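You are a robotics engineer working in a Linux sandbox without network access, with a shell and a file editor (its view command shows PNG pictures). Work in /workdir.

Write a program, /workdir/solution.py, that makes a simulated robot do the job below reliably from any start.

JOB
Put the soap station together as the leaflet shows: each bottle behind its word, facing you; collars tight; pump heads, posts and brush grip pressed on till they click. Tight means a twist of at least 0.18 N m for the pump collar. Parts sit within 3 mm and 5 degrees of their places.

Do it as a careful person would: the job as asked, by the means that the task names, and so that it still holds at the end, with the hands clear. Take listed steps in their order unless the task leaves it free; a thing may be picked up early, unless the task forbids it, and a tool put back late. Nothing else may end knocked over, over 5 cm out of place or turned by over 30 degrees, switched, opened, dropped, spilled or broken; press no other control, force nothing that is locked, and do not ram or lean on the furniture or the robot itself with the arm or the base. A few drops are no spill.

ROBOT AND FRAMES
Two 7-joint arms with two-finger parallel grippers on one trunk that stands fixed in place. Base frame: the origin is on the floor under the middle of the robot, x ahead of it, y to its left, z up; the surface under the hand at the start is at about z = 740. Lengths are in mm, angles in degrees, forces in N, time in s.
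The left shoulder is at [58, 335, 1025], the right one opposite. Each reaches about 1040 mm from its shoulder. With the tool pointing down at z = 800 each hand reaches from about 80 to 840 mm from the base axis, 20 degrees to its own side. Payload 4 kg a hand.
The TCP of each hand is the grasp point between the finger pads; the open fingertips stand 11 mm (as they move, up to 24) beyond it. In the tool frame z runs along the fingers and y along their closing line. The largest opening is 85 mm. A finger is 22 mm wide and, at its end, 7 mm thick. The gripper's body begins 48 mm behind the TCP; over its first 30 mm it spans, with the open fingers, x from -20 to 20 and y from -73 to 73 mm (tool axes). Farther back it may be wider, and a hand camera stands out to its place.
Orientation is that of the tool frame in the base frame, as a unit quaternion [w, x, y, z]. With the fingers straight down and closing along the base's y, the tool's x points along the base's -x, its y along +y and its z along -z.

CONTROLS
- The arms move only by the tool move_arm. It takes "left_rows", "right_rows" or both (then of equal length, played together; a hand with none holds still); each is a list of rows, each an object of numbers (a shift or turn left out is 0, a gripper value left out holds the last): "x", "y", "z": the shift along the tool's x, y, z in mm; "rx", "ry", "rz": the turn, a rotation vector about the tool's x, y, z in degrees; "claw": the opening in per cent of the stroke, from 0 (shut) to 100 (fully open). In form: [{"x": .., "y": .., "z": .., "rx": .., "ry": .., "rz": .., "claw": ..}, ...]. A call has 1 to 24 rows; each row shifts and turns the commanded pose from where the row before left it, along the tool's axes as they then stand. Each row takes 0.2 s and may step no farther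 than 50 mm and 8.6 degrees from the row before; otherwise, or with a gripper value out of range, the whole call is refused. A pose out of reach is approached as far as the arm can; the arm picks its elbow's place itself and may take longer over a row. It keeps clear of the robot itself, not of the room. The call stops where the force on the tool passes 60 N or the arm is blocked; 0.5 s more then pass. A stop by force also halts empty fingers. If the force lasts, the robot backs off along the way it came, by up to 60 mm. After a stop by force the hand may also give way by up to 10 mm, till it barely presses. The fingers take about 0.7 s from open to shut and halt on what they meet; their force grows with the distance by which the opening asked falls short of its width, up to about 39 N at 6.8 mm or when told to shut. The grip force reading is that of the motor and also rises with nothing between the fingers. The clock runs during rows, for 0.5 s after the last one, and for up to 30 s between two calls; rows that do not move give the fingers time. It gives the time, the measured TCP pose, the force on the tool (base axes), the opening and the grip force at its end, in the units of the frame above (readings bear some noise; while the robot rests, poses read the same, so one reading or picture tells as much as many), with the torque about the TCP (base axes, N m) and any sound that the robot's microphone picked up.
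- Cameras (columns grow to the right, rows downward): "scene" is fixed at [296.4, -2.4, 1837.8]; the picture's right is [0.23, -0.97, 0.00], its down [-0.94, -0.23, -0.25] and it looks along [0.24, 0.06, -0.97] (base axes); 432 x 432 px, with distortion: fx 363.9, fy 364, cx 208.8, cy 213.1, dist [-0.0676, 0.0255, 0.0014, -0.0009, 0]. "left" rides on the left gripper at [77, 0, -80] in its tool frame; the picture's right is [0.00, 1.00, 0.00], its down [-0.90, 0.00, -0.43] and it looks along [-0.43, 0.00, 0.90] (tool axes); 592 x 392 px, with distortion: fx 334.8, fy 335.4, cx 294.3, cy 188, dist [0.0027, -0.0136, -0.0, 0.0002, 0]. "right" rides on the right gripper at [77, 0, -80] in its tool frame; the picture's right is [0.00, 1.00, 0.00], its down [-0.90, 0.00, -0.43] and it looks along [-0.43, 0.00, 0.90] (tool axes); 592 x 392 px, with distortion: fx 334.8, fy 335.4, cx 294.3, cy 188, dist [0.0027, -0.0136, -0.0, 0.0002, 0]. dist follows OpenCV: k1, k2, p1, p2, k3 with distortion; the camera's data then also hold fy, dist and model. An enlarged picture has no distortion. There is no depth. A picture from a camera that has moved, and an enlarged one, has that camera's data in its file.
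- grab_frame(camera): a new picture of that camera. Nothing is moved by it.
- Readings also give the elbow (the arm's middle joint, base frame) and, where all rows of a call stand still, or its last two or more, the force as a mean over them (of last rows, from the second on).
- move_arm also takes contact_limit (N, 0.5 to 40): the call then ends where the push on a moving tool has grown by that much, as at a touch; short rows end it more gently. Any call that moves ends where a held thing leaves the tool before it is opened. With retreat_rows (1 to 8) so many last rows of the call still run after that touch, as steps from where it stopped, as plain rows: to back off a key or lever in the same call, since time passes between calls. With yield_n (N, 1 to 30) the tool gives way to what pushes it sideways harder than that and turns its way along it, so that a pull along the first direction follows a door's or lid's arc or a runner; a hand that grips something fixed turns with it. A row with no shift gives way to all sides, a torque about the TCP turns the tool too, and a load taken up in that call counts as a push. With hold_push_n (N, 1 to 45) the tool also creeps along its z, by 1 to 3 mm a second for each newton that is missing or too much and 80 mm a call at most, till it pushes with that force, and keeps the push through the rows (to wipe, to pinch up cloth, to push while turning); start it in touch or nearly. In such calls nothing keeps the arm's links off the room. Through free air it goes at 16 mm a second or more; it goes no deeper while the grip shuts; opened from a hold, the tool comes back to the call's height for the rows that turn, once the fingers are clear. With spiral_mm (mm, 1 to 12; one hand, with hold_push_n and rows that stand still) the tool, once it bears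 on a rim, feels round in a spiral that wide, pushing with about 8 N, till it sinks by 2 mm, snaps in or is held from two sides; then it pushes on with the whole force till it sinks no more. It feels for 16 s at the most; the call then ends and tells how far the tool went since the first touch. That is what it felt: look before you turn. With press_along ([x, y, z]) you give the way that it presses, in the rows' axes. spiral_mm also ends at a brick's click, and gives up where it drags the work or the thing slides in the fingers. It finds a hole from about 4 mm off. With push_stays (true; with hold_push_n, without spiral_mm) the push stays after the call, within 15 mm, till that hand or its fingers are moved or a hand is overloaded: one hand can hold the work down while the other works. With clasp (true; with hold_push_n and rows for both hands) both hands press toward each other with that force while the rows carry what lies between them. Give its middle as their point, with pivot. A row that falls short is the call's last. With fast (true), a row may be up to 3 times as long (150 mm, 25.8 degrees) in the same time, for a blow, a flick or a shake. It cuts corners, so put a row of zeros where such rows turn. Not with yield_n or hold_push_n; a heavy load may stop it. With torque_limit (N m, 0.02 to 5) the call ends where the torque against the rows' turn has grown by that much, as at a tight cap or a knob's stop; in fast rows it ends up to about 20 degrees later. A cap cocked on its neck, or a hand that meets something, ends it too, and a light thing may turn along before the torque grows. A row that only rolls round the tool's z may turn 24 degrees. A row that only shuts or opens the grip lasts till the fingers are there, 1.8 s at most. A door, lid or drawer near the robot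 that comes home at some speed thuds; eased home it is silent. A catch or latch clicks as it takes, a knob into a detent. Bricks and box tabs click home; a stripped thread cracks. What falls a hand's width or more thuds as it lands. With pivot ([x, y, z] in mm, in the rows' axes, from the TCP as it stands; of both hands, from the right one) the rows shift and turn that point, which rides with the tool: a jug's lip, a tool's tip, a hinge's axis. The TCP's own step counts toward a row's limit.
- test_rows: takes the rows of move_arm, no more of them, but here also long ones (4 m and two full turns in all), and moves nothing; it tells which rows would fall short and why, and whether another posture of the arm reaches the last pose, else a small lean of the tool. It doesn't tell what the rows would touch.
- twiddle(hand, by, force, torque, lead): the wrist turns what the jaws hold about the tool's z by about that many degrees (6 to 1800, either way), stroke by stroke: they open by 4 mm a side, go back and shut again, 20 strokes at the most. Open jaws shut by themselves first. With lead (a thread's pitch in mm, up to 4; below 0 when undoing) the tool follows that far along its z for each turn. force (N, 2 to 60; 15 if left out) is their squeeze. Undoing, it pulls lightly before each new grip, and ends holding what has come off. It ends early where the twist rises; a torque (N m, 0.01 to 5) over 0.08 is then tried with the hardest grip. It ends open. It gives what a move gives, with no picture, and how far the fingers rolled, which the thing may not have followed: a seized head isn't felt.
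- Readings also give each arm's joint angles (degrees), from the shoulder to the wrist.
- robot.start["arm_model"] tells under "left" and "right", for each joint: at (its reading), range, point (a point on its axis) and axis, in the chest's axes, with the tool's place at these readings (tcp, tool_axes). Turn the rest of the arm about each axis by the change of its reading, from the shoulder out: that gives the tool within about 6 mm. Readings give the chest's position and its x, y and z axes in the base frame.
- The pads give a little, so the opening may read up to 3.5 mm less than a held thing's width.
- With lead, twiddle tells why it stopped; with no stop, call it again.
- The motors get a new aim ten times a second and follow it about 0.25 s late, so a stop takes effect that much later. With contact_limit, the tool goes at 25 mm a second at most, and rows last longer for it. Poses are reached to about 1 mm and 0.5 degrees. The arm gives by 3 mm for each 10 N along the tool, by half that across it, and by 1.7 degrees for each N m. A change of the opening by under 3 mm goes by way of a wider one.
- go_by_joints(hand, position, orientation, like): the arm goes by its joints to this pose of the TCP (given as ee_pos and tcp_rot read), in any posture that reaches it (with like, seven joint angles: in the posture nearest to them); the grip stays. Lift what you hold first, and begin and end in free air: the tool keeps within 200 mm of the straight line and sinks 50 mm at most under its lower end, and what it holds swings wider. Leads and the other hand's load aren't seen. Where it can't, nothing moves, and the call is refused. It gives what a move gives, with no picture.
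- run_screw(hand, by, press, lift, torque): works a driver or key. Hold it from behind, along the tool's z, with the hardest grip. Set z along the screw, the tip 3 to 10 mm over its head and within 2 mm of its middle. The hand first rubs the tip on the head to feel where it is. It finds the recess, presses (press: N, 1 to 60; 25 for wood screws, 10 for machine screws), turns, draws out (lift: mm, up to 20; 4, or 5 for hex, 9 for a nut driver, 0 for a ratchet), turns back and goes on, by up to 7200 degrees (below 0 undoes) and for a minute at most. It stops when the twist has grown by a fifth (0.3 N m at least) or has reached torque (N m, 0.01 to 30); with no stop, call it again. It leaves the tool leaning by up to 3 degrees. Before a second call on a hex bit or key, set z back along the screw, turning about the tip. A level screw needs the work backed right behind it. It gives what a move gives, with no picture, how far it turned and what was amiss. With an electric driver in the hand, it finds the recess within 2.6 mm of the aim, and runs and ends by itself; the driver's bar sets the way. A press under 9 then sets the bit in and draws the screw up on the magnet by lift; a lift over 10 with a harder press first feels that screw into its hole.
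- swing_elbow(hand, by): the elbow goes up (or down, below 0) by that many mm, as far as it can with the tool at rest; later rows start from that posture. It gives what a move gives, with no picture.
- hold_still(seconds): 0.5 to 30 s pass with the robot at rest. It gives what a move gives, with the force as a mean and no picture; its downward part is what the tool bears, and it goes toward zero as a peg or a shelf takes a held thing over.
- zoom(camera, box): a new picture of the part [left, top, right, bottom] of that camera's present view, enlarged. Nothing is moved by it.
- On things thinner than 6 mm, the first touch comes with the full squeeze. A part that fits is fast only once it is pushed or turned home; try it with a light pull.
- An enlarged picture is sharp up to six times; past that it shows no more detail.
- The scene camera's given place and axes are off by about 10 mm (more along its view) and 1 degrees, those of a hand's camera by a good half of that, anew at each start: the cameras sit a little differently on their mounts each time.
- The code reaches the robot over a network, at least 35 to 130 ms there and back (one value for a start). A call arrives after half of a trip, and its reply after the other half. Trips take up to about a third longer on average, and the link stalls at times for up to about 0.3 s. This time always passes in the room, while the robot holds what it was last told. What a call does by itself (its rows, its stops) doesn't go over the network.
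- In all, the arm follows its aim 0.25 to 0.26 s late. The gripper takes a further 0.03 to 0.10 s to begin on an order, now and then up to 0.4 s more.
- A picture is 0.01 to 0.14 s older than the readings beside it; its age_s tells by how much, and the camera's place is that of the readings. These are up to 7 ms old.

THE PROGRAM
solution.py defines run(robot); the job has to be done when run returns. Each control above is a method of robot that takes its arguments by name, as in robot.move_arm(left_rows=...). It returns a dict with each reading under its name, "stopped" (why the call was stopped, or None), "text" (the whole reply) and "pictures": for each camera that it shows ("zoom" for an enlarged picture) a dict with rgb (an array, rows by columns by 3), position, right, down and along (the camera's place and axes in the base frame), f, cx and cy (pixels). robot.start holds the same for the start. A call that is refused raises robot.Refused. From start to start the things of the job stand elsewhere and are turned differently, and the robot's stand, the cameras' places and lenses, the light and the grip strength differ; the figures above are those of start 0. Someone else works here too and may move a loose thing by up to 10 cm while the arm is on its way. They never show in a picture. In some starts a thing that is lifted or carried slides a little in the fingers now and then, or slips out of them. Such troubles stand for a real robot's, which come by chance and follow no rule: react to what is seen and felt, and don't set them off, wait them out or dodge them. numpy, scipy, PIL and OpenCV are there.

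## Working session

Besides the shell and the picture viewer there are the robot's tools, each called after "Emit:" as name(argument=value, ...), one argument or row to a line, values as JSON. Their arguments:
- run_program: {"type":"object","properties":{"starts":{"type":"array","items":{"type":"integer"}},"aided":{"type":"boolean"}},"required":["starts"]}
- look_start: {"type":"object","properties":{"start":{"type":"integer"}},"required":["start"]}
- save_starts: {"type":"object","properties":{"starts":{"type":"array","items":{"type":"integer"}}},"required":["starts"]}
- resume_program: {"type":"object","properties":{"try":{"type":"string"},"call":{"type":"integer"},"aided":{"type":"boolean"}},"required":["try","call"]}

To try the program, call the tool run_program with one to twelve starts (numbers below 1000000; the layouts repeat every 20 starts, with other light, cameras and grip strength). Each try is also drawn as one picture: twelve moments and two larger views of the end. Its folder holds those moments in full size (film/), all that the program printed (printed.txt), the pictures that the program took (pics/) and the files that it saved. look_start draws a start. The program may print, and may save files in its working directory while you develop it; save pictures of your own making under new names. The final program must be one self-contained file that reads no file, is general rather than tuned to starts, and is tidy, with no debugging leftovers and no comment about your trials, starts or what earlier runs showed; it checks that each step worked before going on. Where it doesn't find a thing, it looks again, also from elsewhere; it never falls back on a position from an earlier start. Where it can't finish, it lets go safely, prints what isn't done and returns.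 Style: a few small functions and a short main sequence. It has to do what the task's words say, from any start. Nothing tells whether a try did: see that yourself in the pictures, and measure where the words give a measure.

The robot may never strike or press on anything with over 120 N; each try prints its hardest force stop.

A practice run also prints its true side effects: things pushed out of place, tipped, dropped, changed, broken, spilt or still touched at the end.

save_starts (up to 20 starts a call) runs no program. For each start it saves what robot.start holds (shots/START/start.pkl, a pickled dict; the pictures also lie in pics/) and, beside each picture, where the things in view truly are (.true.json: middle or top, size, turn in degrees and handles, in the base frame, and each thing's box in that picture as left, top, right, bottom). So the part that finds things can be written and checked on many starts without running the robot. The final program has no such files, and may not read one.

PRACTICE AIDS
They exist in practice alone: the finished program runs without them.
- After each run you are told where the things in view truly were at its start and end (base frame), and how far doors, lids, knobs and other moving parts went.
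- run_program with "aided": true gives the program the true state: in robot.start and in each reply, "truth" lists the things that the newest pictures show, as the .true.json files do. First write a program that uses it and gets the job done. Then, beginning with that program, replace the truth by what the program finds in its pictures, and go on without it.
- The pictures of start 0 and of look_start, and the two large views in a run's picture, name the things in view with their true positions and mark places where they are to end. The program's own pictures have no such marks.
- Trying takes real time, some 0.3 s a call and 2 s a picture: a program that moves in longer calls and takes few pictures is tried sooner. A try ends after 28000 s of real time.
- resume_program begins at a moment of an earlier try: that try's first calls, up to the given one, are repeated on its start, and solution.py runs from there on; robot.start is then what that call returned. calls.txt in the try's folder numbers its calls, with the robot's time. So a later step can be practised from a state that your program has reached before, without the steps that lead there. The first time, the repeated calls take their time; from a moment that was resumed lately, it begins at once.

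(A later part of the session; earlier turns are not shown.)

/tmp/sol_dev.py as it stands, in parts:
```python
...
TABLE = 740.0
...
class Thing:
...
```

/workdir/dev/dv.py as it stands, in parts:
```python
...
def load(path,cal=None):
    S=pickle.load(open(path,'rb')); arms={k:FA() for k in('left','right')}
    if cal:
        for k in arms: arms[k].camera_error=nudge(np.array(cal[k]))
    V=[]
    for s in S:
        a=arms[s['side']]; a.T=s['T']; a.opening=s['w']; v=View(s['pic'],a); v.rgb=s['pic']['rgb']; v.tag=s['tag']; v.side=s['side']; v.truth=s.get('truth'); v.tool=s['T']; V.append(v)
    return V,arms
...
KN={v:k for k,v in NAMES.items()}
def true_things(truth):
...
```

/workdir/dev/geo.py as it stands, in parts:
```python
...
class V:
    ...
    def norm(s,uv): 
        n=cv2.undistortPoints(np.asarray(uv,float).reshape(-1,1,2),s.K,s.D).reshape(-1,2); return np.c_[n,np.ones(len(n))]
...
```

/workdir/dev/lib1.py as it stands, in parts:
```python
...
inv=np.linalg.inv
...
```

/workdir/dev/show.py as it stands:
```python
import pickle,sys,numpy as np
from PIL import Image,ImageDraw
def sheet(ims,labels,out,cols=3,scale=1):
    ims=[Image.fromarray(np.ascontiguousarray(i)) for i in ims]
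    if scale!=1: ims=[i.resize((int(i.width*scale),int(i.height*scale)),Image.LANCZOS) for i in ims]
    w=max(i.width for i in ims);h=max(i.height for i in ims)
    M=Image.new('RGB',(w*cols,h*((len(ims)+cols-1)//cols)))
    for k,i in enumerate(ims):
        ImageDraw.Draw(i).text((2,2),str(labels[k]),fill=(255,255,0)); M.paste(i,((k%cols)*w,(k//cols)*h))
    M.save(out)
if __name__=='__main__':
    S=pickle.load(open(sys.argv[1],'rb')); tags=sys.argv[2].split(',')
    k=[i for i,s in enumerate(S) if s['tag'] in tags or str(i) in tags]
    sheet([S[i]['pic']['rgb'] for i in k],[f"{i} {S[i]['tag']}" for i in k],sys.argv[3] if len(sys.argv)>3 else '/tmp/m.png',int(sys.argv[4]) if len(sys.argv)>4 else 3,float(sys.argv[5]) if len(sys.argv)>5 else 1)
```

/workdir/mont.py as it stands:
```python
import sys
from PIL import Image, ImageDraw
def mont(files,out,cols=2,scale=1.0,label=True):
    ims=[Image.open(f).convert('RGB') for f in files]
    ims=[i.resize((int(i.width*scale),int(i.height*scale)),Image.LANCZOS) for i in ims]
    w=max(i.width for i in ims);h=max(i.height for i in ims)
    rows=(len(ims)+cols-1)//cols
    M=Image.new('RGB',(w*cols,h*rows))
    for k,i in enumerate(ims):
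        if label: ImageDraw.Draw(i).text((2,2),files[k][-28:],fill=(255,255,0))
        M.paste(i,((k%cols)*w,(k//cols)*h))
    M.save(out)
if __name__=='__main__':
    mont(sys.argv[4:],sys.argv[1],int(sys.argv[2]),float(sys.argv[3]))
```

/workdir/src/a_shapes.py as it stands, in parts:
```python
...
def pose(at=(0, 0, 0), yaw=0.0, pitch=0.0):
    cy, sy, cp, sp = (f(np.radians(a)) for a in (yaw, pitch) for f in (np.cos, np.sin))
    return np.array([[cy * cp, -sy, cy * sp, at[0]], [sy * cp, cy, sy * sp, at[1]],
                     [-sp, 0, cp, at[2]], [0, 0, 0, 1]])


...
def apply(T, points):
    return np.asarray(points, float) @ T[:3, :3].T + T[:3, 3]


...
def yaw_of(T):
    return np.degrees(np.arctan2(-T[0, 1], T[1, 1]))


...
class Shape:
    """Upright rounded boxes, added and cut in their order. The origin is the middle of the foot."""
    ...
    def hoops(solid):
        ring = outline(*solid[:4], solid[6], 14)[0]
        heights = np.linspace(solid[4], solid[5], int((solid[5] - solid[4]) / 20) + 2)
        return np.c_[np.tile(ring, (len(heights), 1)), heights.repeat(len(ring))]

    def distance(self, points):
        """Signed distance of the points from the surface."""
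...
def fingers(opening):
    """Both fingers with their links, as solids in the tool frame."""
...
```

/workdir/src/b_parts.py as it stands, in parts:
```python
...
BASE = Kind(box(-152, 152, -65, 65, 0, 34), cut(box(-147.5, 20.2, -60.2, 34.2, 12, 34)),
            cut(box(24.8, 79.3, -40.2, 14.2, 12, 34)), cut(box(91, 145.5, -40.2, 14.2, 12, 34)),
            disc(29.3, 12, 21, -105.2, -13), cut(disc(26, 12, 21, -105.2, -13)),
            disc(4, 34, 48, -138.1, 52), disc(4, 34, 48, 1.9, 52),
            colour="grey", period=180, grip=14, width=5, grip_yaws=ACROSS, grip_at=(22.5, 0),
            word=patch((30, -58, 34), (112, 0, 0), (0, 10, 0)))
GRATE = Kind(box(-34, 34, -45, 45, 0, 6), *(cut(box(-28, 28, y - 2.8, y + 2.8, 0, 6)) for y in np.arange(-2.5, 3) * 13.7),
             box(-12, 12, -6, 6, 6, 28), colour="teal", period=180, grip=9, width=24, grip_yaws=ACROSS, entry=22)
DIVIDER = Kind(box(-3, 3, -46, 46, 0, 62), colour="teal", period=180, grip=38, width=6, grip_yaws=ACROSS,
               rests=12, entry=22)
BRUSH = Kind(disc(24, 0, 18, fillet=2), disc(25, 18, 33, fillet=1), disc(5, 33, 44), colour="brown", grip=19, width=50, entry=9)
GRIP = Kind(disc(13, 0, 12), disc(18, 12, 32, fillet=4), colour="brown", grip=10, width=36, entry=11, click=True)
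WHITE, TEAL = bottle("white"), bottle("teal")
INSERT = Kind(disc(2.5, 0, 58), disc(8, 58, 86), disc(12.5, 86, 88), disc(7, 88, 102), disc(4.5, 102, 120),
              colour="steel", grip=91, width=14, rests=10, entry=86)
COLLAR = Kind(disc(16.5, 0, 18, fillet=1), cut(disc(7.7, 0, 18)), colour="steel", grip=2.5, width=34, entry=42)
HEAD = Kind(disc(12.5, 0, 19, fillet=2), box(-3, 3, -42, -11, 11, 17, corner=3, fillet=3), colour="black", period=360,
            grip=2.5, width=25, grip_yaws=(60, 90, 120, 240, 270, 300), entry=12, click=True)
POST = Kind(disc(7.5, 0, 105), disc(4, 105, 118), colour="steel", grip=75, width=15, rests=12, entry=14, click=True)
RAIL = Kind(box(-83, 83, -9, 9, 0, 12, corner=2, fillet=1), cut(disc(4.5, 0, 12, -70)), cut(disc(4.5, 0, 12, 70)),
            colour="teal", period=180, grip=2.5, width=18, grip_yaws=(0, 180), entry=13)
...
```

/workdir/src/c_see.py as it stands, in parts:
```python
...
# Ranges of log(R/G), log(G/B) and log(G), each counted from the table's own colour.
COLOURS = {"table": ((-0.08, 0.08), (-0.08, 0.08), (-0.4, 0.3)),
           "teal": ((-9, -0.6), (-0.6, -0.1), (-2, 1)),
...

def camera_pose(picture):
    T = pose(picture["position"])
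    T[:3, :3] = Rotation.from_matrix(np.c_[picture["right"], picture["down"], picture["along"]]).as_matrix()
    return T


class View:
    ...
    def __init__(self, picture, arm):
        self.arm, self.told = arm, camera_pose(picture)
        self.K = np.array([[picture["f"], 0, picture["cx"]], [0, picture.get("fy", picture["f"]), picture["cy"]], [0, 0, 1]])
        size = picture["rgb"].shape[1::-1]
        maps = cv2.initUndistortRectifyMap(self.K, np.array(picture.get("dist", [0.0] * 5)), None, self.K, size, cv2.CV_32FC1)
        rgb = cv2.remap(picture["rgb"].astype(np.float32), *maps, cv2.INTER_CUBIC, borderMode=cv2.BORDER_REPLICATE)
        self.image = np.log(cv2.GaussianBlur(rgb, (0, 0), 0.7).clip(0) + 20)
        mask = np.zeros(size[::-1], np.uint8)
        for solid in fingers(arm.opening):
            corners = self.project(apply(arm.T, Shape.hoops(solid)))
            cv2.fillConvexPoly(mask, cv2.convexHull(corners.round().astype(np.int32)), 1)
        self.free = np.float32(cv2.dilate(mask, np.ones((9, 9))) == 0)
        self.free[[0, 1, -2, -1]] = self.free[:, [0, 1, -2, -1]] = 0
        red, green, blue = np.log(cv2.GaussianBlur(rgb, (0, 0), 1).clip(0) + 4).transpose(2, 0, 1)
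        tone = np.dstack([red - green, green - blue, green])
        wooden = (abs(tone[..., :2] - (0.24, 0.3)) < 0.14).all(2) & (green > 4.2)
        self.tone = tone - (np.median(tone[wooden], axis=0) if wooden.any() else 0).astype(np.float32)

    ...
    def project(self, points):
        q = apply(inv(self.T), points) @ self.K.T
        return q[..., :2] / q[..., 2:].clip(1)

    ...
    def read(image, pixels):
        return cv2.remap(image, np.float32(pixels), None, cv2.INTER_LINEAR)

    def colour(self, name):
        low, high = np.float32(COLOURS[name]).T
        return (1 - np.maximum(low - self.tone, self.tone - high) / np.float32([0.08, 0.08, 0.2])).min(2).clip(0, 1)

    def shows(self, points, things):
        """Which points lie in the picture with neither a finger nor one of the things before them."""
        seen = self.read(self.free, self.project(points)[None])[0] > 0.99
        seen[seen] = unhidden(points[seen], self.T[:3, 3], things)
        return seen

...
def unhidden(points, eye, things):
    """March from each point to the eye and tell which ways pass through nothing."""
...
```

```bash
cd /workdir; python - <<'E'
p='src/c_see.py'; s=open(p).read()
a=s.index('COLOURS = '); b=s.index('def camera_pose')
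s=s[:a]+'''COLOURS = {"table": ((-0.07, 0.07), (-0.07, 0.07), (-0.35, 0.3)),
           "teal": ((-9, -0.55), (-0.45, -0.15), (-2, 1)),
           "grey": ((-0.38, -0.22), (-0.36, -0.22), (-1.2, 0.05)),
           "white": ((-0.3, -0.15), (-0.32, -0.15), (0.2, 2)),
           "steel": ((-0.3, -0.14), (-0.33, -0.16), (-0.15, 2)),
           "black": ((-0.33, -0.15), (-0.35, -0.15), (-9, -0.4)),
           "brown": ((-0.08, 0.3), (-0.18, 0.03), (-1.6, -0.35))}


'''+s[b:]
open(p,'w').write(s)
E
cat > src/d_find.py <<'E'


class Mosaic:
    """The views laid over each other on level planes, where only what lies at that height agrees."""

    CELL = 2.0

    def __init__(self, views, low, high):
        self.views, self.low, self.layers = views, np.array(low, float), {}
        self.size = tuple(int(n) for n in (np.array(high) - low) / self.CELL)

    def flatten(self, view, image, z):
        plane = np.array([[self.CELL, 0, self.low[0]], [0, self.CELL, self.low[1]], [0, 0, z], [0, 0, 1]])
        return cv2.warpPerspective(image, view.K @ inv(view.T)[:3] @ plane, self.size, flags=cv2.INTER_LINEAR | cv2.WARP_INVERSE_MAP)

    def layer(self, z, colour):
        """At height z: the share of views that show the colour, and the edges with their angle doubled."""
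        if (z, colour) not in self.layers:
            share, edges, count = 0, 0, 0.3
            for view in self.views:
                free = cv2.erode(self.flatten(view, view.free, z), None)
                image = self.flatten(view, view.image, z)
                across, along = (cv2.Sobel(image, -1, *order, scale=1 / 8) for order in ((1, 0), (0, 1)))
                real, imaginary = (cv2.transform(m, np.ones((1, 3))) for m in (across ** 2 - along ** 2, 2 * across * along))
                edges += (real + 1j * imaginary) * (free / (np.hypot(real, imaginary) + 0.004))
                share += self.flatten(view, view.colour(colour), z) * free
                count += free
            self.layers[z, colour] = share / count, edges / count
        return self.layers[z, colour]

    def cells(self, spots):
        """Indices into a layer of the spots, given as x + iy."""
        spots = (spots - complex(*self.low)) / self.CELL + (0.5 + 0.5j)
        return spots.imag.astype(int).clip(0, self.size[1] - 1), spots.real.astype(int).clip(0, self.size[0] - 1)

    def search(self, kind, rest, count):
        """The likeliest poses of a thing of that kind, which stands as rest does but for place and yaw."""
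        rims, inward, heights = top_rims(Thing(kind, rest))
        usual = np.median(heights)
        stride = 1 + int(kind.radius / 80)
        rows, columns = np.nonzero(cv2.blur(self.layer(heights[abs(heights - usual).argmin()], kind.colour)[0], (9, 9))[::stride, ::stride] > 0.15)
        spots = complex(*self.low) + self.CELL * stride * (columns + 1j * rows)
        yaws = np.arange(0, kind.period or 1, max(2, 200 / kind.radius))
        scores = np.zeros((len(yaws), len(spots)))
        for score, turn in zip(scores, np.exp(1j * np.radians(yaws))):
            coloured = edged = 0
            for z in set(heights):
                share, edges = self.layer(z, kind.colour)
                rim, normal = rims[heights == z] * turn, inward[heights == z] * turn
                coloured += share[self.cells(spots[:, None] + rim + 2.5 * normal)].sum(1)
                edged += (edges[self.cells(spots[:, None] + rim)] @ normal.conj() ** 2).real
            score[:] = coloured * edged / len(rims) ** 2
        best, poses = scores.max(0, initial=0), []
        while len(poses) < count and best.max(initial=0) > 0.03:
            k = best.argmax()
            poses.append((best[k], pose((spots[k].real, spots[k].imag, 0), yaws[scores[:, k].argmax()]) @ rest))
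            best[abs(spots - spots[k]) < 15] = 0
        return poses


def top_rims(thing):
    """Up to some 80 points of the outlines seen from above and their inward normals, both as x + iy, and their heights."""
    eye = thing.T[:3, 3] + (0, 0, 3000)
    points, directions = thing.kind.edges(apply(inv(thing.T), eye))
    points, directions = apply(thing.T, points), directions @ thing.T[:3, :3].T
    keep = unhidden(points, eye, [thing]) & (abs(directions[:, 2]) < 0.5) & (thing.distance(points + (0, 0, 5)) > 0.7)
    keep = np.random.default_rng(0).permutation(np.flatnonzero(keep))[:80]
    points, normals = points[keep], np.cross((0, 0, 1), directions[keep])
    normals *= np.sign(thing.distance(points - normals - (0, 0, 1)) - thing.distance(points + normals - (0, 0, 1)))[:, None]
    return points[:, :2] @ (1, 1j), normals[:, :2] @ (1, 1j), 2 * np.round(points[:, 2] / 2)
E
cat > dev/t3.py <<'E'
from dv import *
for n in map(int,sys.argv[1:]):
    V,arms=load(f'/workdir/runs/009_start{n}/snaps.pkl',pickle.load(open(f'cal{n}.pkl','rb')))
    things=true_things([t for v in V for t in v.truth]); V=V[:12]
    M=Mosaic(V,(180,-680),(880,680))
    for kind in KN:
        t0=time.time(); c=M.search(kind,pose((0,0,TABLE+kind.rests)),5); dt=time.time()-t0; o=[]
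        for s,T in c:
            near=min(things,key=lambda t:norm(t.T[:2,3]-T[:2,3])); d=norm(near.T[:2,3]-T[:2,3])
            o.append(f"{s:.2f}"+(f"*({d:.0f},{((yaw_of(T)-yaw_of(near.T))+kind.period/2)%kind.period-kind.period/2 if kind.period else 0:.0f})" if near.kind is kind and d<8 else f"[{near.name[-6:] if d<near.kind.radius+10 else T[:2,3].astype(int)}]"))
        print(n,KN[kind][-12:].ljust(12),f'{dt:.1f}s',*o)
E
cd dev; (python t3.py 20 22 23 > /tmp/a.txt & python t3.py 29 34 39 > /tmp/b.txt; wait); cat /tmp/a.txt /tmp/b.txt
```

```text
20 station base 6.2s 0.27*(5,0) 0.24[n base] 0.18[n base] 0.15[n base] 0.15[n base]
20 sponge grate 7.3s 0.65*(2,0) 0.38[ grate] 0.36[ grate] 0.23[ grate] 0.23[ grate]
20 onge divider 6.4s 0.66*(1,1) 0.44[ivider] 0.37[ivider] 0.34[ivider] 0.28[[ 844 -106]]
20 brush head   1.7s 0.48*(2,0) 0.16[h grip] 0.10[h head] 0.09[h head] 0.09[h head]
20 brush grip   0.8s 0.65*(1,0) 0.34[h head] 0.24[h head] 0.18[h head] 0.16[[842 -76]]
20  soap bottle 5.5s 0.56*(1,-4) 0.17[[822  90]] 0.15[[ 480 -650]] 0.13[[ 542 -650]] 0.13[[822 -32]]
20  soap bottle 2.8s 0.63*(2,1) 0.14[bottle] 0.10[bottle] 0.09[h rail] 0.07[[ 804 -126]]
20 pump insert  2.6s 0.37*(1,0) 0.34*(1,0) 0.18[bottle] 0.15[[ 840 -170]] 0.14[[828 166]]
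20 pump collar  0.9s 0.73*(1,0) 0.70*(1,0) 0.21[[824 136]] 0.20[[ 858 -160]] 0.19[[808 184]]
20 pump head    11.0s 0.45*(1,-2) 0.39*(3,2) 0.34[n base] 0.34[[638 162]] 0.33[[658 170]]
20 rail post    0.8s 0.38*(1,0) 0.31*(1,0) 0.27[insert] 0.27[insert] 0.22[[ 846 -104]]
20 cloth rail   2.5s 0.80*(1,-0) 0.37[h rail] 0.33[h rail] 0.31[h rail] 0.26[h rail]
22 station base 6.4s 0.24*(7,0) 0.24[n base] 0.18[n base] 0.16[n base] 0.15[n base]
22 sponge grate 7.5s 0.61*(2,0) 0.37[ grate] 0.27[ grate] 0.24[ grate] 0.19[ grate]
22 onge divider 5.6s 0.65*(3,-0) 0.46[ivider] 0.39[ivider] 0.34[[ 704 -162]] 0.32[ivider]
22 brush head   2.6s 0.50*(3,0) 0.17[h grip] 0.12[[ 214 -230]] 0.11[[214  10]] 0.10[[ 216 -276]]
22 brush grip   1.2s 0.56*(3,0) 0.29[h head] 0.25[h head] 0.22[h head] 0.15[[ 222 -236]]
22  soap bottle 13.6s 0.48*(2,2) 0.20[[800 -86]] 0.16[[700  32]] 0.15[[796  74]] 0.15[n base]
22  soap bottle 3.0s 0.53*(2,-4) 0.14[bottle] 0.12[[ 402 -454]] 0.11[ grate] 0.11[bottle]
22 pump insert  3.5s 0.39[collar] 0.36*(1,0) 0.34*(1,0) 0.19[bottle] 0.19[[814 -84]]
22 pump collar  1.8s 0.74*(0,0) 0.71*(0,0) 0.19[[674  80]] 0.17[bottle] 0.15[bottle]
22 pump head    12.4s 0.42*(2,-1) 0.35*(1,-1) 0.31[[480 112]] 0.30[n base] 0.29[n base]
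22 rail post    1.9s 0.47*(1,0) 0.45*(3,0) 0.28[[776  62]] 0.28[[786 -88]] 0.27[insert]
22 cloth rail   3.4s 0.59*(1,0) 0.36[h rail] 0.31[h rail] 0.29[h rail] 0.24[h rail]
23 station base 5.3s 0.42[n base] 0.24[n base] 0.23[n base] 0.23[n base] 0.22[n base]
23 sponge grate 6.8s 0.63*(4,0) 0.37[ grate] 0.33[ grate] 0.20[ grate] 0.20[ grate]
23 onge divider 6.0s 0.65*(5,-1) 0.46[ivider] 0.41[ivider] 0.31[ivider] 0.24[ivider]
23 brush head   1.7s 0.33*(2,0) 0.13[h head] 0.11[h grip] 0.11[h grip] 0.09[h head]
23 brush grip   1.3s 0.57*(6,0) 0.27[h head] 0.21[h head] 0.15[h head] 0.12[[538 622]]
23  soap bottle 7.7s 0.52*(5,-2) 0.17[[814  50]] 0.16[[728 226]] 0.15[[804  -8]] 0.15[[ 702 -662]]
23  soap bottle 4.1s 0.66*(7,3) 0.17[bottle] 0.11[ grate] 0.09[ grate] 0.09[[470 338]]
23 pump insert  3.7s 0.45*(6,0) 0.41*(6,0) 0.23[bottle] 0.16[[812  66]] 0.15[[816  32]]
23 pump collar  0.9s 0.62*(3,0) 0.46*(7,0) 0.23[bottle] 0.17[[712 244]] 0.17[[732 200]]
23 pump head    15.4s 0.41*(7,2) 0.38*(6,2) 0.33[[508 -12]] 0.32[[564 -22]] 0.29[n base]
23 rail post    0.9s 0.54*(1,0) 0.33*(1,0) 0.32[insert] 0.29[insert] 0.28[[842 208]]
23 cloth rail   2.8s 0.51*(3,-1) 0.29[h rail] 0.25[h rail] 0.24[h rail] 0.21[h rail]
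29 station base 6.4s 0.52*(2,0) 0.27[n base] 0.22[n base] 0.21[n base] 0.20[n base]
29 sponge grate 7.7s 0.59*(1,-0) 0.35[ grate] 0.29[ grate] 0.18[ grate] 0.18[ grate]
29 onge divider 5.3s 0.65*(3,-2) 0.39[ivider] 0.37[ivider] 0.32[[714 -70]] 0.25[h rail]
29 brush head   1.5s 0.49*(1,0) 0.16[h grip] 0.14[[216 -22]] 0.10[[ 216 -228]] 0.10[[216 200]]
29 brush grip   0.9s 0.61*(1,0) 0.30[h head] 0.25[h head] 0.18[[222 -28]] 0.18[h head]
29  soap bottle 10.9s 0.51*(2,-2) 0.17[[770  38]] 0.16[[764   0]] 0.15[[818 -84]] 0.14[[770 200]]
29  soap bottle 2.6s 0.61*(1,-1) 0.27[ grate] 0.19[ grate] 0.12[bottle] 0.12[bottle]
29 pump insert  3.7s 0.37*(1,0) 0.33*(1,0) 0.20[bottle] 0.17[[ 730 -104]] 0.15[[878 -98]]
29 pump collar  1.7s 0.82*(1,0) 0.73*(0,0) 0.15[n base] 0.14[[348  34]] 0.13[[780 202]]
29 pump head    14.9s 0.45*(2,-2) 0.44*(2,-3) 0.28[n base] 0.28[n base] 0.26[[600  14]]
29 rail post    1.0s 0.49*(0,0) 0.39*(1,0) 0.27[insert] 0.25[[850 154]] 0.25[[782  30]]
29 cloth rail   3.1s 0.67*(2,0) 0.35[h rail] 0.32[h rail] 0.29[h rail] 0.22[h rail]
34 station base 5.5s 0.26[n base] 0.24*(1,-1) 0.19[n base] 0.18[n base] 0.15[n base]
34 sponge grate 5.8s 0.64*(2,-1) 0.41[ grate] 0.29[ grate] 0.24[ grate] 0.22[ grate]
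34 onge divider 4.6s 0.71*(2,-0) 0.50[ivider] 0.42[ivider] 0.32[[678   6]] 0.30[h rail]
34 brush head   1.7s 0.49*(0,0) 0.17[h grip] 0.12[h head] 0.12[h head] 0.08[n base]
34 brush grip   0.9s 0.58*(2,0) 0.31[h head] 0.22[h head] 0.14[n base] 0.09[h head]
34  soap bottle 12.0s 0.41*(2,-2) 0.17[[802 204]] 0.17[[824 226]] 0.15[[776 -34]] 0.14[[816 122]]
34  soap bottle 2.5s 0.48*(2,1) 0.10[bottle] 0.08[[ 444 -368]] 0.08[bottle] 0.07[bottle]
34 pump insert  3.2s 0.43*(1,0) 0.32*(1,0) 0.23[bottle] 0.16[collar] 0.16[[698 -82]]
34 pump collar  1.7s 0.84*(2,0) 0.72*(1,0) 0.26[bottle] 0.18[n base] 0.18[[682 294]]
34 pump head    13.9s 0.53*(2,4) 0.46*(1,-2) 0.31[n base] 0.31[n base] 0.30[[500 256]]
34 rail post    1.0s 0.49*(1,0) 0.41*(2,0) 0.29[[788 240]] 0.27[insert] 0.26[insert]
34 cloth rail   2.4s 0.56*(2,-1) 0.39[h rail] 0.31[h rail] 0.31[h rail] 0.25[h rail]
39 station base 5.7s 0.49*(3,-2) 0.27[n base] 0.23[n base] 0.21[n base] 0.20[n base]
39 sponge grate 6.8s 0.65*(1,1) 0.31[ grate] 0.30[ grate] 0.20[ grate] 0.19[ grate]
39 onge divider 4.7s 0.58*(2,-2) 0.40[ivider] 0.37[ivider] 0.27[ivider] 0.22[h rail]
39 brush head   1.9s 0.49*(1,0) 0.16[h grip] 0.11[h head] 0.08[h grip] 0.08[[206  16]]
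39 brush grip   1.2s 0.61*(1,0) 0.30[h head] 0.24[h head] 0.21[h head] 0.11[h grip]
39  soap bottle 6.4s 0.48*(2,-4) 0.16[bottle] 0.15[[ 554 -652]] 0.15[[ 592 -652]] 0.14[bottle]
39  soap bottle 4.5s 0.64*(1,-1) 0.10[bottle] 0.07[n base] 0.06[bottle] 0.06[[808 -94]]
39 pump insert  2.7s 0.28*(3,0) 0.22*(2,0) 0.19[bottle] 0.15[[ 632 -634]] 0.13[n base]
39 pump collar  0.8s 0.83*(1,0) 0.69*(1,0) 0.20[[846 280]] 0.18[n base] 0.18[bottle]
39 pump head    14.2s 0.51*(1,1) 0.48*(3,-4) 0.36[n base] 0.34[n base] 0.33[n base]
39 rail post    0.8s 0.38*(1,0) 0.34*(1,0) 0.26[[822 218]] 0.23[n base] 0.20[n base]
39 cloth rail   2.4s 0.64*(4,-1) 0.41[h rail] 0.34[h rail] 0.33[h rail] 0.29[h rail]
```

```bash
cd /workdir; python - <<'E'
p='src/c_see.py'; s=open(p).read()
a=s.index('        mask = np.zeros(size[::-1]'); b=s.index('        red, green, blue')
s=s[:a]+'''        self.free = self.beside(Thing(Shape(*fingers(arm.opening)), arm.T), 4)
        self.free[[0, 1, -2, -1]] = self.free[:, [0, 1, -2, -1]] = 0
'''+s[b:]
s=s.replace('''    def shows(self, points, things):''','''    def beside(self, thing, margin):
        """A mask of the pixels that lie farther than margin from the thing."""
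        mask = np.ones(self.image.shape[:2], np.float32)
        for solid in thing.kind.solids[thing.kind.solids[:, 8] > 0]:
            corners = self.project(apply(thing.T, Shape.hoops(solid))).clip(-9000, 9000)
            cv2.fillConvexPoly(mask, cv2.convexHull(corners.round().astype(np.int32)), 0)
        return cv2.erode(mask, np.ones((2 * margin + 1,) * 2))

    def level_edges(self):
        """How clear an edge is at each pixel, as a vector at twice its angle on a level plane."""
        image = cv2.GaussianBlur(self.image, (0, 0), 350 / (self.T[2, 3] - TABLE))
        across, down = (cv2.Sobel(image, -1, *order, scale=1 / 8) for order in ((1, 0), (0, 1)))
        rows, columns = np.indices(image.shape[:2], np.float32)[..., None]
        plane = np.complex64(self.K @ self.T[:2, :3].T @ (1, 1j))
        doubled = ((across * (plane[0] - columns * plane[2]) + down * (plane[1] - rows * plane[2])) ** 2).sum(2)
        strength = (across ** 2 + down ** 2).sum(2)
        return doubled / (abs(doubled) + 1e-6) * strength / (strength + 0.001)

    def shows(self, points, things):''')
open(p,'w').write(s)
p='src/b_parts.py'; s=open(p).read()
s=s.replace('colour="grey", period=180','colour="grey", period=360')
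open(p,'w').write(s)
p='src/d_find.py'; s=open(p).read()
b=s.index('def top_rims')
s='''

class Mosaic:
    """Views laid over each other on level planes, where only what lies at that height agrees."""

    CELL = 2.0

    def __init__(self, views, low, high):
        self.views, self.low = views, complex(*low)
        self.size = tuple(int(n) for n in (np.array(high) - low) / self.CELL)
        self.masks = [view.free for view in views]
        self.edges = [view.level_edges() for view in views]

    def explain(self, thing):
        """Leave the thing's pixels out from now on."""
        self.masks = [mask * view.beside(thing, 2) for mask, view in zip(self.masks, self.views)]

    def layers(self, heights, colour):
        """At each height: the share of views that show the colour, and their mean edge."""
        stacks = [np.dstack([np.ones_like(mask), view.colour(colour), edges.real, edges.imag]) * mask[..., None]
                  for view, mask, edges in zip(self.views, self.masks, self.edges)]
        for z in heights:
            plane = np.array([[self.CELL, 0, self.low.real], [0, self.CELL, self.low.imag], [0, 0, z], [0, 0, 1]])
            total = sum(cv2.warpPerspective(stack, view.K @ inv(view.T)[:3] @ plane, self.size, flags=cv2.INTER_LINEAR | cv2.WARP_INVERSE_MAP)
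                        for view, stack in zip(self.views, stacks))
            total /= total[..., :1] + 0.3
            yield total[..., 1].copy(), total[..., 2] + 1j * total[..., 3]

    def offsets(self, shifts):
        """Shifts, given as x + iy, as steps through a flattened layer."""
        return (np.round(shifts.imag / self.CELL) * self.size[0] + np.round(shifts.real / self.CELL)).astype(np.int32)

    def spots(self, cells):
        return self.low + self.CELL * (cells % self.size[0] + 1j * (cells // self.size[0]))

    def search(self, kind, rest, area=True):
        """Scores and poses, best first, for a thing that stands as rest does but for its place and yaw."""
        rims, inward, heights = top_rims(Thing(kind, rest))
        levels, counts = np.unique(heights, return_counts=True)
        layers = list(self.layers(levels, kind.colour))
        likely = (cv2.blur(layers[counts.argmax()][0], (9, 9)) > 0.12) & area
        cells = np.flatnonzero(likely).astype(np.int32)
        yaws = np.arange(0, kind.period or 1, max(2, 200 / kind.radius))
        scores = np.zeros((len(yaws), len(cells)))
        for score, turn in zip(scores, np.exp(1j * np.radians(yaws))):
            coloured = edged = 0
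            for z, (share, edges) in zip(levels, layers):
                rim, normal = rims[heights == z] * turn, inward[heights == z] * turn
                coloured += share.take(self.offsets(rim + 2.5 * normal)[:, None] + cells, mode="clip").sum(0)
                edged += (np.complex64(normal.conj() ** 2) @ edges.take(self.offsets(rim)[:, None] + cells, mode="clip")).real
            score[:] = coloured * edged / len(rims) ** 2
        best, spots, found = scores.max(0), self.spots(cells), []
        while len(found) < 8 and best.max(initial=0) > 0.05:
            k = best.argmax()
            found.append((best[k], pose((spots[k].real, spots[k].imag, 0), yaws[scores[:, k].argmax()]) @ rest))
            best[abs(spots - spots[k]) < 20] = 0
        return found

    def table(self):
        """Masks of the bare table, and of the table with all that stands in its midst."""
        bare = np.uint8(next(self.layers([TABLE], "table"))[0] > 0.35)
        bare = cv2.morphologyEx(bare, cv2.MORPH_OPEN, np.ones((5, 5)))
        padded = cv2.morphologyEx(np.pad(bare, 50), cv2.MORPH_CLOSE, np.ones((91, 91)))
        return bare > 0, padded[50:-50, 50:-50] > 0


'''+s[b:]
open(p,'w').write(s)
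E
cat > dev/t3.py <<'E'
from dv import *
ims=[]
for n in map(int,sys.argv[1:]):
    V,arms=load(f'/workdir/runs/009_start{n}/snaps.pkl',pickle.load(open(f'cal{n}.pkl','rb')))
    things=true_things([t for v in V for t in v.truth]); V=V[:12]
    t0=time.time(); M=Mosaic(V,(180,-680),(920,680)); bare,area=M.table(); print(f'{time.time()-t0:.1f}'); ims.append(np.dstack([bare*255,area*255,area*128]).astype(np.uint8)[::-1,::-1].transpose(1,0,2))
    for kind,cnt in [(BASE,1),(TEAL,1),(WHITE,1),(GRATE,1),(RAIL,1),(BRUSH,1),(GRIP,1),(COLLAR,2),(HEAD,2),(DIVIDER,1),(INSERT,2),(POST,2)]:
        t0=time.time(); c=M.search(kind,pose((0,0,TABLE+kind.rests)),area)[:4]; o=[]
        for s,T in c[:cnt]: M.explain(Thing(kind,T))
        dt=time.time()-t0
        for s,T in c:
            near=min(things,key=lambda t:norm(t.T[:2,3]-T[:2,3])); d=norm(near.T[:2,3]-T[:2,3])
            o.append(f"{s:.2f}"+(f"*({d:.0f},{((yaw_of(T)-yaw_of(near.T))+kind.period/2)%kind.period-kind.period/2 if kind.period else 0:.0f})" if near.kind is kind and d<8 else f"[{near.name[-6:] if d<near.kind.radius+10 else T[:2,3].astype(int)}]"))
        print(n,KN[kind][-12:].ljust(12),f'{dt:.1f}s',*o)
sheet(ims,sys.argv[1:],f'/tmp/m{sys.argv[1]}.png',3,.9)
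E
cd dev; (python t3.py 20 22 23 > /tmp/a.txt & python t3.py 29 34 39 > /tmp/b.txt; wait); cat /tmp/a.txt /tmp/b.txt; python ../mont.py /tmp/m.png 1 1 /tmp/m20.png /tmp/m29.png
```

```text
1.2
20 station base 14.1s 0.65*(1,0) 0.32[n base] 0.28[n base] 0.26[n base]
20  soap bottle 1.5s 0.62*(2,1) 0.10[bottle] 0.09[h rail] 0.08[[ 804 -126]]
20  soap bottle 1.1s 0.57*(1,-4) 0.15[[ 480 -650]] 0.13[[ 542 -650]] 0.11[[ 506 -650]]
20 sponge grate 2.1s 0.65*(2,0) 0.38[ grate] 0.25[ grate] 0.22[ grate]
20 cloth rail   1.4s 0.79*(1,-0) 0.39[h rail] 0.32[h rail] 0.31[h rail]
20 brush head   0.9s 0.47*(2,0) 0.17[h grip] 0.07[[238 250]] 0.07[[372 536]]
20 brush grip   0.9s 0.66*(1,0) 0.11[collar] 0.11[[ 900 -250]] 0.08[[308 246]]
20 pump collar  0.7s 0.80*(1,0) 0.78*(1,0) 0.20[[808 182]] 0.10[[812 -16]]
20 pump head    1.5s 0.46*(1,-2) 0.39*(3,2) 0.14[p head] 0.07[p head]
20 onge divider 1.0s 0.66*(1,1) 0.43[ivider] 0.33[ivider] 0.28[ivider]
20 pump insert  1.5s 0.39*(1,0) 0.36*(1,0) 0.13[[804  48]] 0.11[[ 464 -630]]
20 rail post    0.7s 0.33*(2,0) 0.28*(1,0) 0.16[[814 -52]] 0.14[[762  48]]
0.9
22 station base 9.1s 0.62*(1,0) 0.31[n base] 0.29[n base] 0.26[n base]
22  soap bottle 1.1s 0.55*(2,-4) 0.13[bottle] 0.11[ grate] 0.11[bottle]
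22  soap bottle 1.7s 0.49*(0,2) 0.13[bottle] 0.11[n base] 0.11[n base]
22 sponge grate 1.4s 0.60*(2,0) 0.32[ grate] 0.27[ grate] 0.16[ grate]
22 cloth rail   1.2s 0.68*(1,0) 0.36[h rail] 0.29[h rail] 0.28[h rail]
22 brush head   0.9s 0.52*(3,0) 0.17[h grip] 0.11[[214  10]] 0.11[[200 -10]]
22 brush grip   0.7s 0.58*(3,0) 0.13[[222  -8]] 0.12[[222 196]] 0.12[[ 196 -530]]
22 pump collar  0.7s 0.73*(0,0) 0.70*(0,0) 0.15[[658 124]] 0.07[[ 800 -288]]
22 pump head    2.0s 0.45*(1,-1) 0.43*(2,-1) 0.13[p head] 0.13[p head]
22 onge divider 0.7s 0.65*(3,-0) 0.41[ivider] 0.34[ivider] 0.25[ivider]
22 pump insert  1.5s 0.37*(1,0) 0.36*(1,0) 0.12[[ 434 -670]] 0.11[[ 478 -666]]
22 rail post    0.8s 0.44*(1,0) 0.39*(3,0) 0.14[[ 472 -650]] 0.12[[ 336 -650]]
1.2
23 station base 5.2s 0.56*(5,1) 0.26[n base] 0.24[n base] 0.22[n base]
23  soap bottle 1.2s 0.66*(7,3) 0.17[bottle] 0.14[[492 286]] 0.11[bottle]
23  soap bottle 2.5s 0.53*(5,-2) 0.18[[728 226]] 0.12[[ 442 -572]] 0.12[[ 700 -662]]
23 sponge grate 1.8s 0.64*(4,0) 0.31[ grate] 0.27[ grate] 0.14[ grate]
23 cloth rail   1.2s 0.54*(3,-1) 0.30[h rail] 0.24[h rail] 0.22[h rail]
23 brush head   0.9s 0.33*(2,0) 0.12[h grip] 0.08[h grip] 0.07[h head]
23 brush grip   0.6s 0.58*(6,0) 0.14[p head] 0.09[p head] 0.09[[260 560]]
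23 pump collar  0.9s 0.74*(7,0) 0.61*(3,0) 0.19[[732 200]] 0.17[[712 244]]
23 pump head    1.2s 0.43*(7,2) 0.40*(6,2) 0.14[p head] 0.14[p head]
23 onge divider 0.8s 0.65*(7,-1) 0.40[ivider] 0.38[ivider] 0.23[ivider]
23 pump insert  1.2s 0.46*(6,0) 0.43*(6,0) 0.13[[ 694 -662]] 0.12[[ 346 -598]]
23 rail post    0.9s 0.53*(1,0) 0.32*(1,0) 0.17[[754 -20]] 0.16[[ 716 -662]]
1.2
29 station base 15.8s 0.61*(1,0) 0.31[n base] 0.27[n base] 0.23[n base]
29  soap bottle 1.2s 0.63*(1,-1) 0.26[ grate] 0.13[bottle] 0.12[ grate]
29  soap bottle 2.1s 0.49*(2,-2) 0.11[[ 890 -248]] 0.10[[ 880 -230]] 0.10[[708 176]]
29 sponge grate 1.8s 0.60*(1,-0) 0.29[ grate] 0.25[ grate] 0.15[ grate]
29 cloth rail   1.1s 0.70*(1,0) 0.34[h rail] 0.28[h rail] 0.27[h rail]
29 brush head   0.9s 0.51*(1,0) 0.15[h grip] 0.14[[216 -22]] 0.10[[218 154]]
29 brush grip   0.7s 0.63*(1,0) 0.17[[222 -28]] 0.15[[222 180]] 0.12[[198 152]]
29 pump collar  0.7s 0.82*(1,0) 0.73*(0,0) 0.10[[728 206]] 0.09[[698  10]]
29 pump head    1.4s 0.45*(2,-2) 0.44*(2,-3) 0.19[[ 684 -150]] 0.18[[ 694 -110]]
29 onge divider 0.9s 0.64*(3,-2) 0.36[ivider] 0.34[ivider] 0.18[ivider]
29 pump insert  1.3s 0.38*(1,0) 0.36*(1,0) 0.11[[680  64]] 0.11[[674 -12]]
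29 rail post    0.8s 0.48*(0,0) 0.38*(1,0) 0.14[[ 694 -160]] 0.11[[726 204]]
0.9
34 station base 10.9s 0.64*(1,-1) 0.33[n base] 0.29[n base] 0.26[n base]
34  soap bottle 0.9s 0.49*(2,-5) 0.07[[474 -58]] 0.06[[ 446 -368]] 0.05[ivider]
34  soap bottle 2.0s 0.40*(2,-2) 0.12[[ 470 -620]] 0.12[[ 326 -574]] 0.11[[ 386 -574]]
34 sponge grate 1.3s 0.64*(1,-1) 0.35[ grate] 0.28[ grate] 0.15[ grate]
34 cloth rail   0.9s 0.67*(2,-1) 0.36[h rail] 0.31[h rail] 0.29[h rail]
34 brush head   0.8s 0.50*(0,0) 0.17[h grip] 0.09[h head] 0.07[ivider]
34 brush grip   0.6s 0.60*(1,0) 0.08[[ 830 -122]] 0.08[[ 850 -124]] 0.07[[850 586]]
34 pump collar  0.6s 0.83*(2,0) 0.72*(1,0) 0.18[[682 296]] 0.14[[ 454 -596]]
34 pump head    1.8s 0.55*(2,4) 0.46*(1,-2) 0.27[[ 880 -118]] 0.24[[ 880 -150]]
34 onge divider 0.9s 0.69*(2,-0) 0.44[ivider] 0.37[ivider] 0.23[ivider]
34 pump insert  1.2s 0.42*(1,0) 0.35*(1,0) 0.13[[ 396 -558]] 0.12[[ 272 -600]]
34 rail post    0.8s 0.47*(1,0) 0.42*(2,0) 0.14[[ 582 -660]] 0.13[[ 558 -656]]
1.4
39 station base 7.7s 0.59*(1,0) 0.31[n base] 0.25[n base] 0.25[n base]
39  soap bottle 1.2s 0.66*(1,-1) 0.09[bottle] 0.08[n base] 0.07[n base]
39  soap bottle 1.7s 0.49*(2,-4) 0.16[bottle] 0.14[[ 592 -652]] 0.14[[ 554 -652]]
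39 sponge grate 1.3s 0.66*(1,1) 0.29[ grate] 0.25[ grate] 0.13[ grate]
39 cloth rail   1.1s 0.75*(1,-1) 0.40[h rail] 0.32[h rail] 0.32[h rail]
39 brush head   1.0s 0.50*(1,0) 0.15[h grip] 0.07[[224  62]]
39 brush grip   0.8s 0.62*(1,0) 0.10[[196  24]] 0.07[[220  66]] 0.07[[200 146]]
39 pump collar  0.7s 0.84*(1,0) 0.84*(1,0) 0.24[[846 280]] 0.11[n base]
39 pump head    1.1s 0.51*(1,1) 0.47*(3,-4) 0.12[p head] 0.12[p head]
39 onge divider 0.6s 0.59*(2,-2) 0.36[ivider] 0.31[ivider] 0.20[ivider]
39 pump insert  0.8s 0.30*(3,0) 0.25*(2,0) 0.15[[780 242]] 0.13[[ 632 -632]]
39 rail post    0.6s 0.37*(1,0) 0.36*(1,0) 0.24[[822 218]] 0.21[n base]
```

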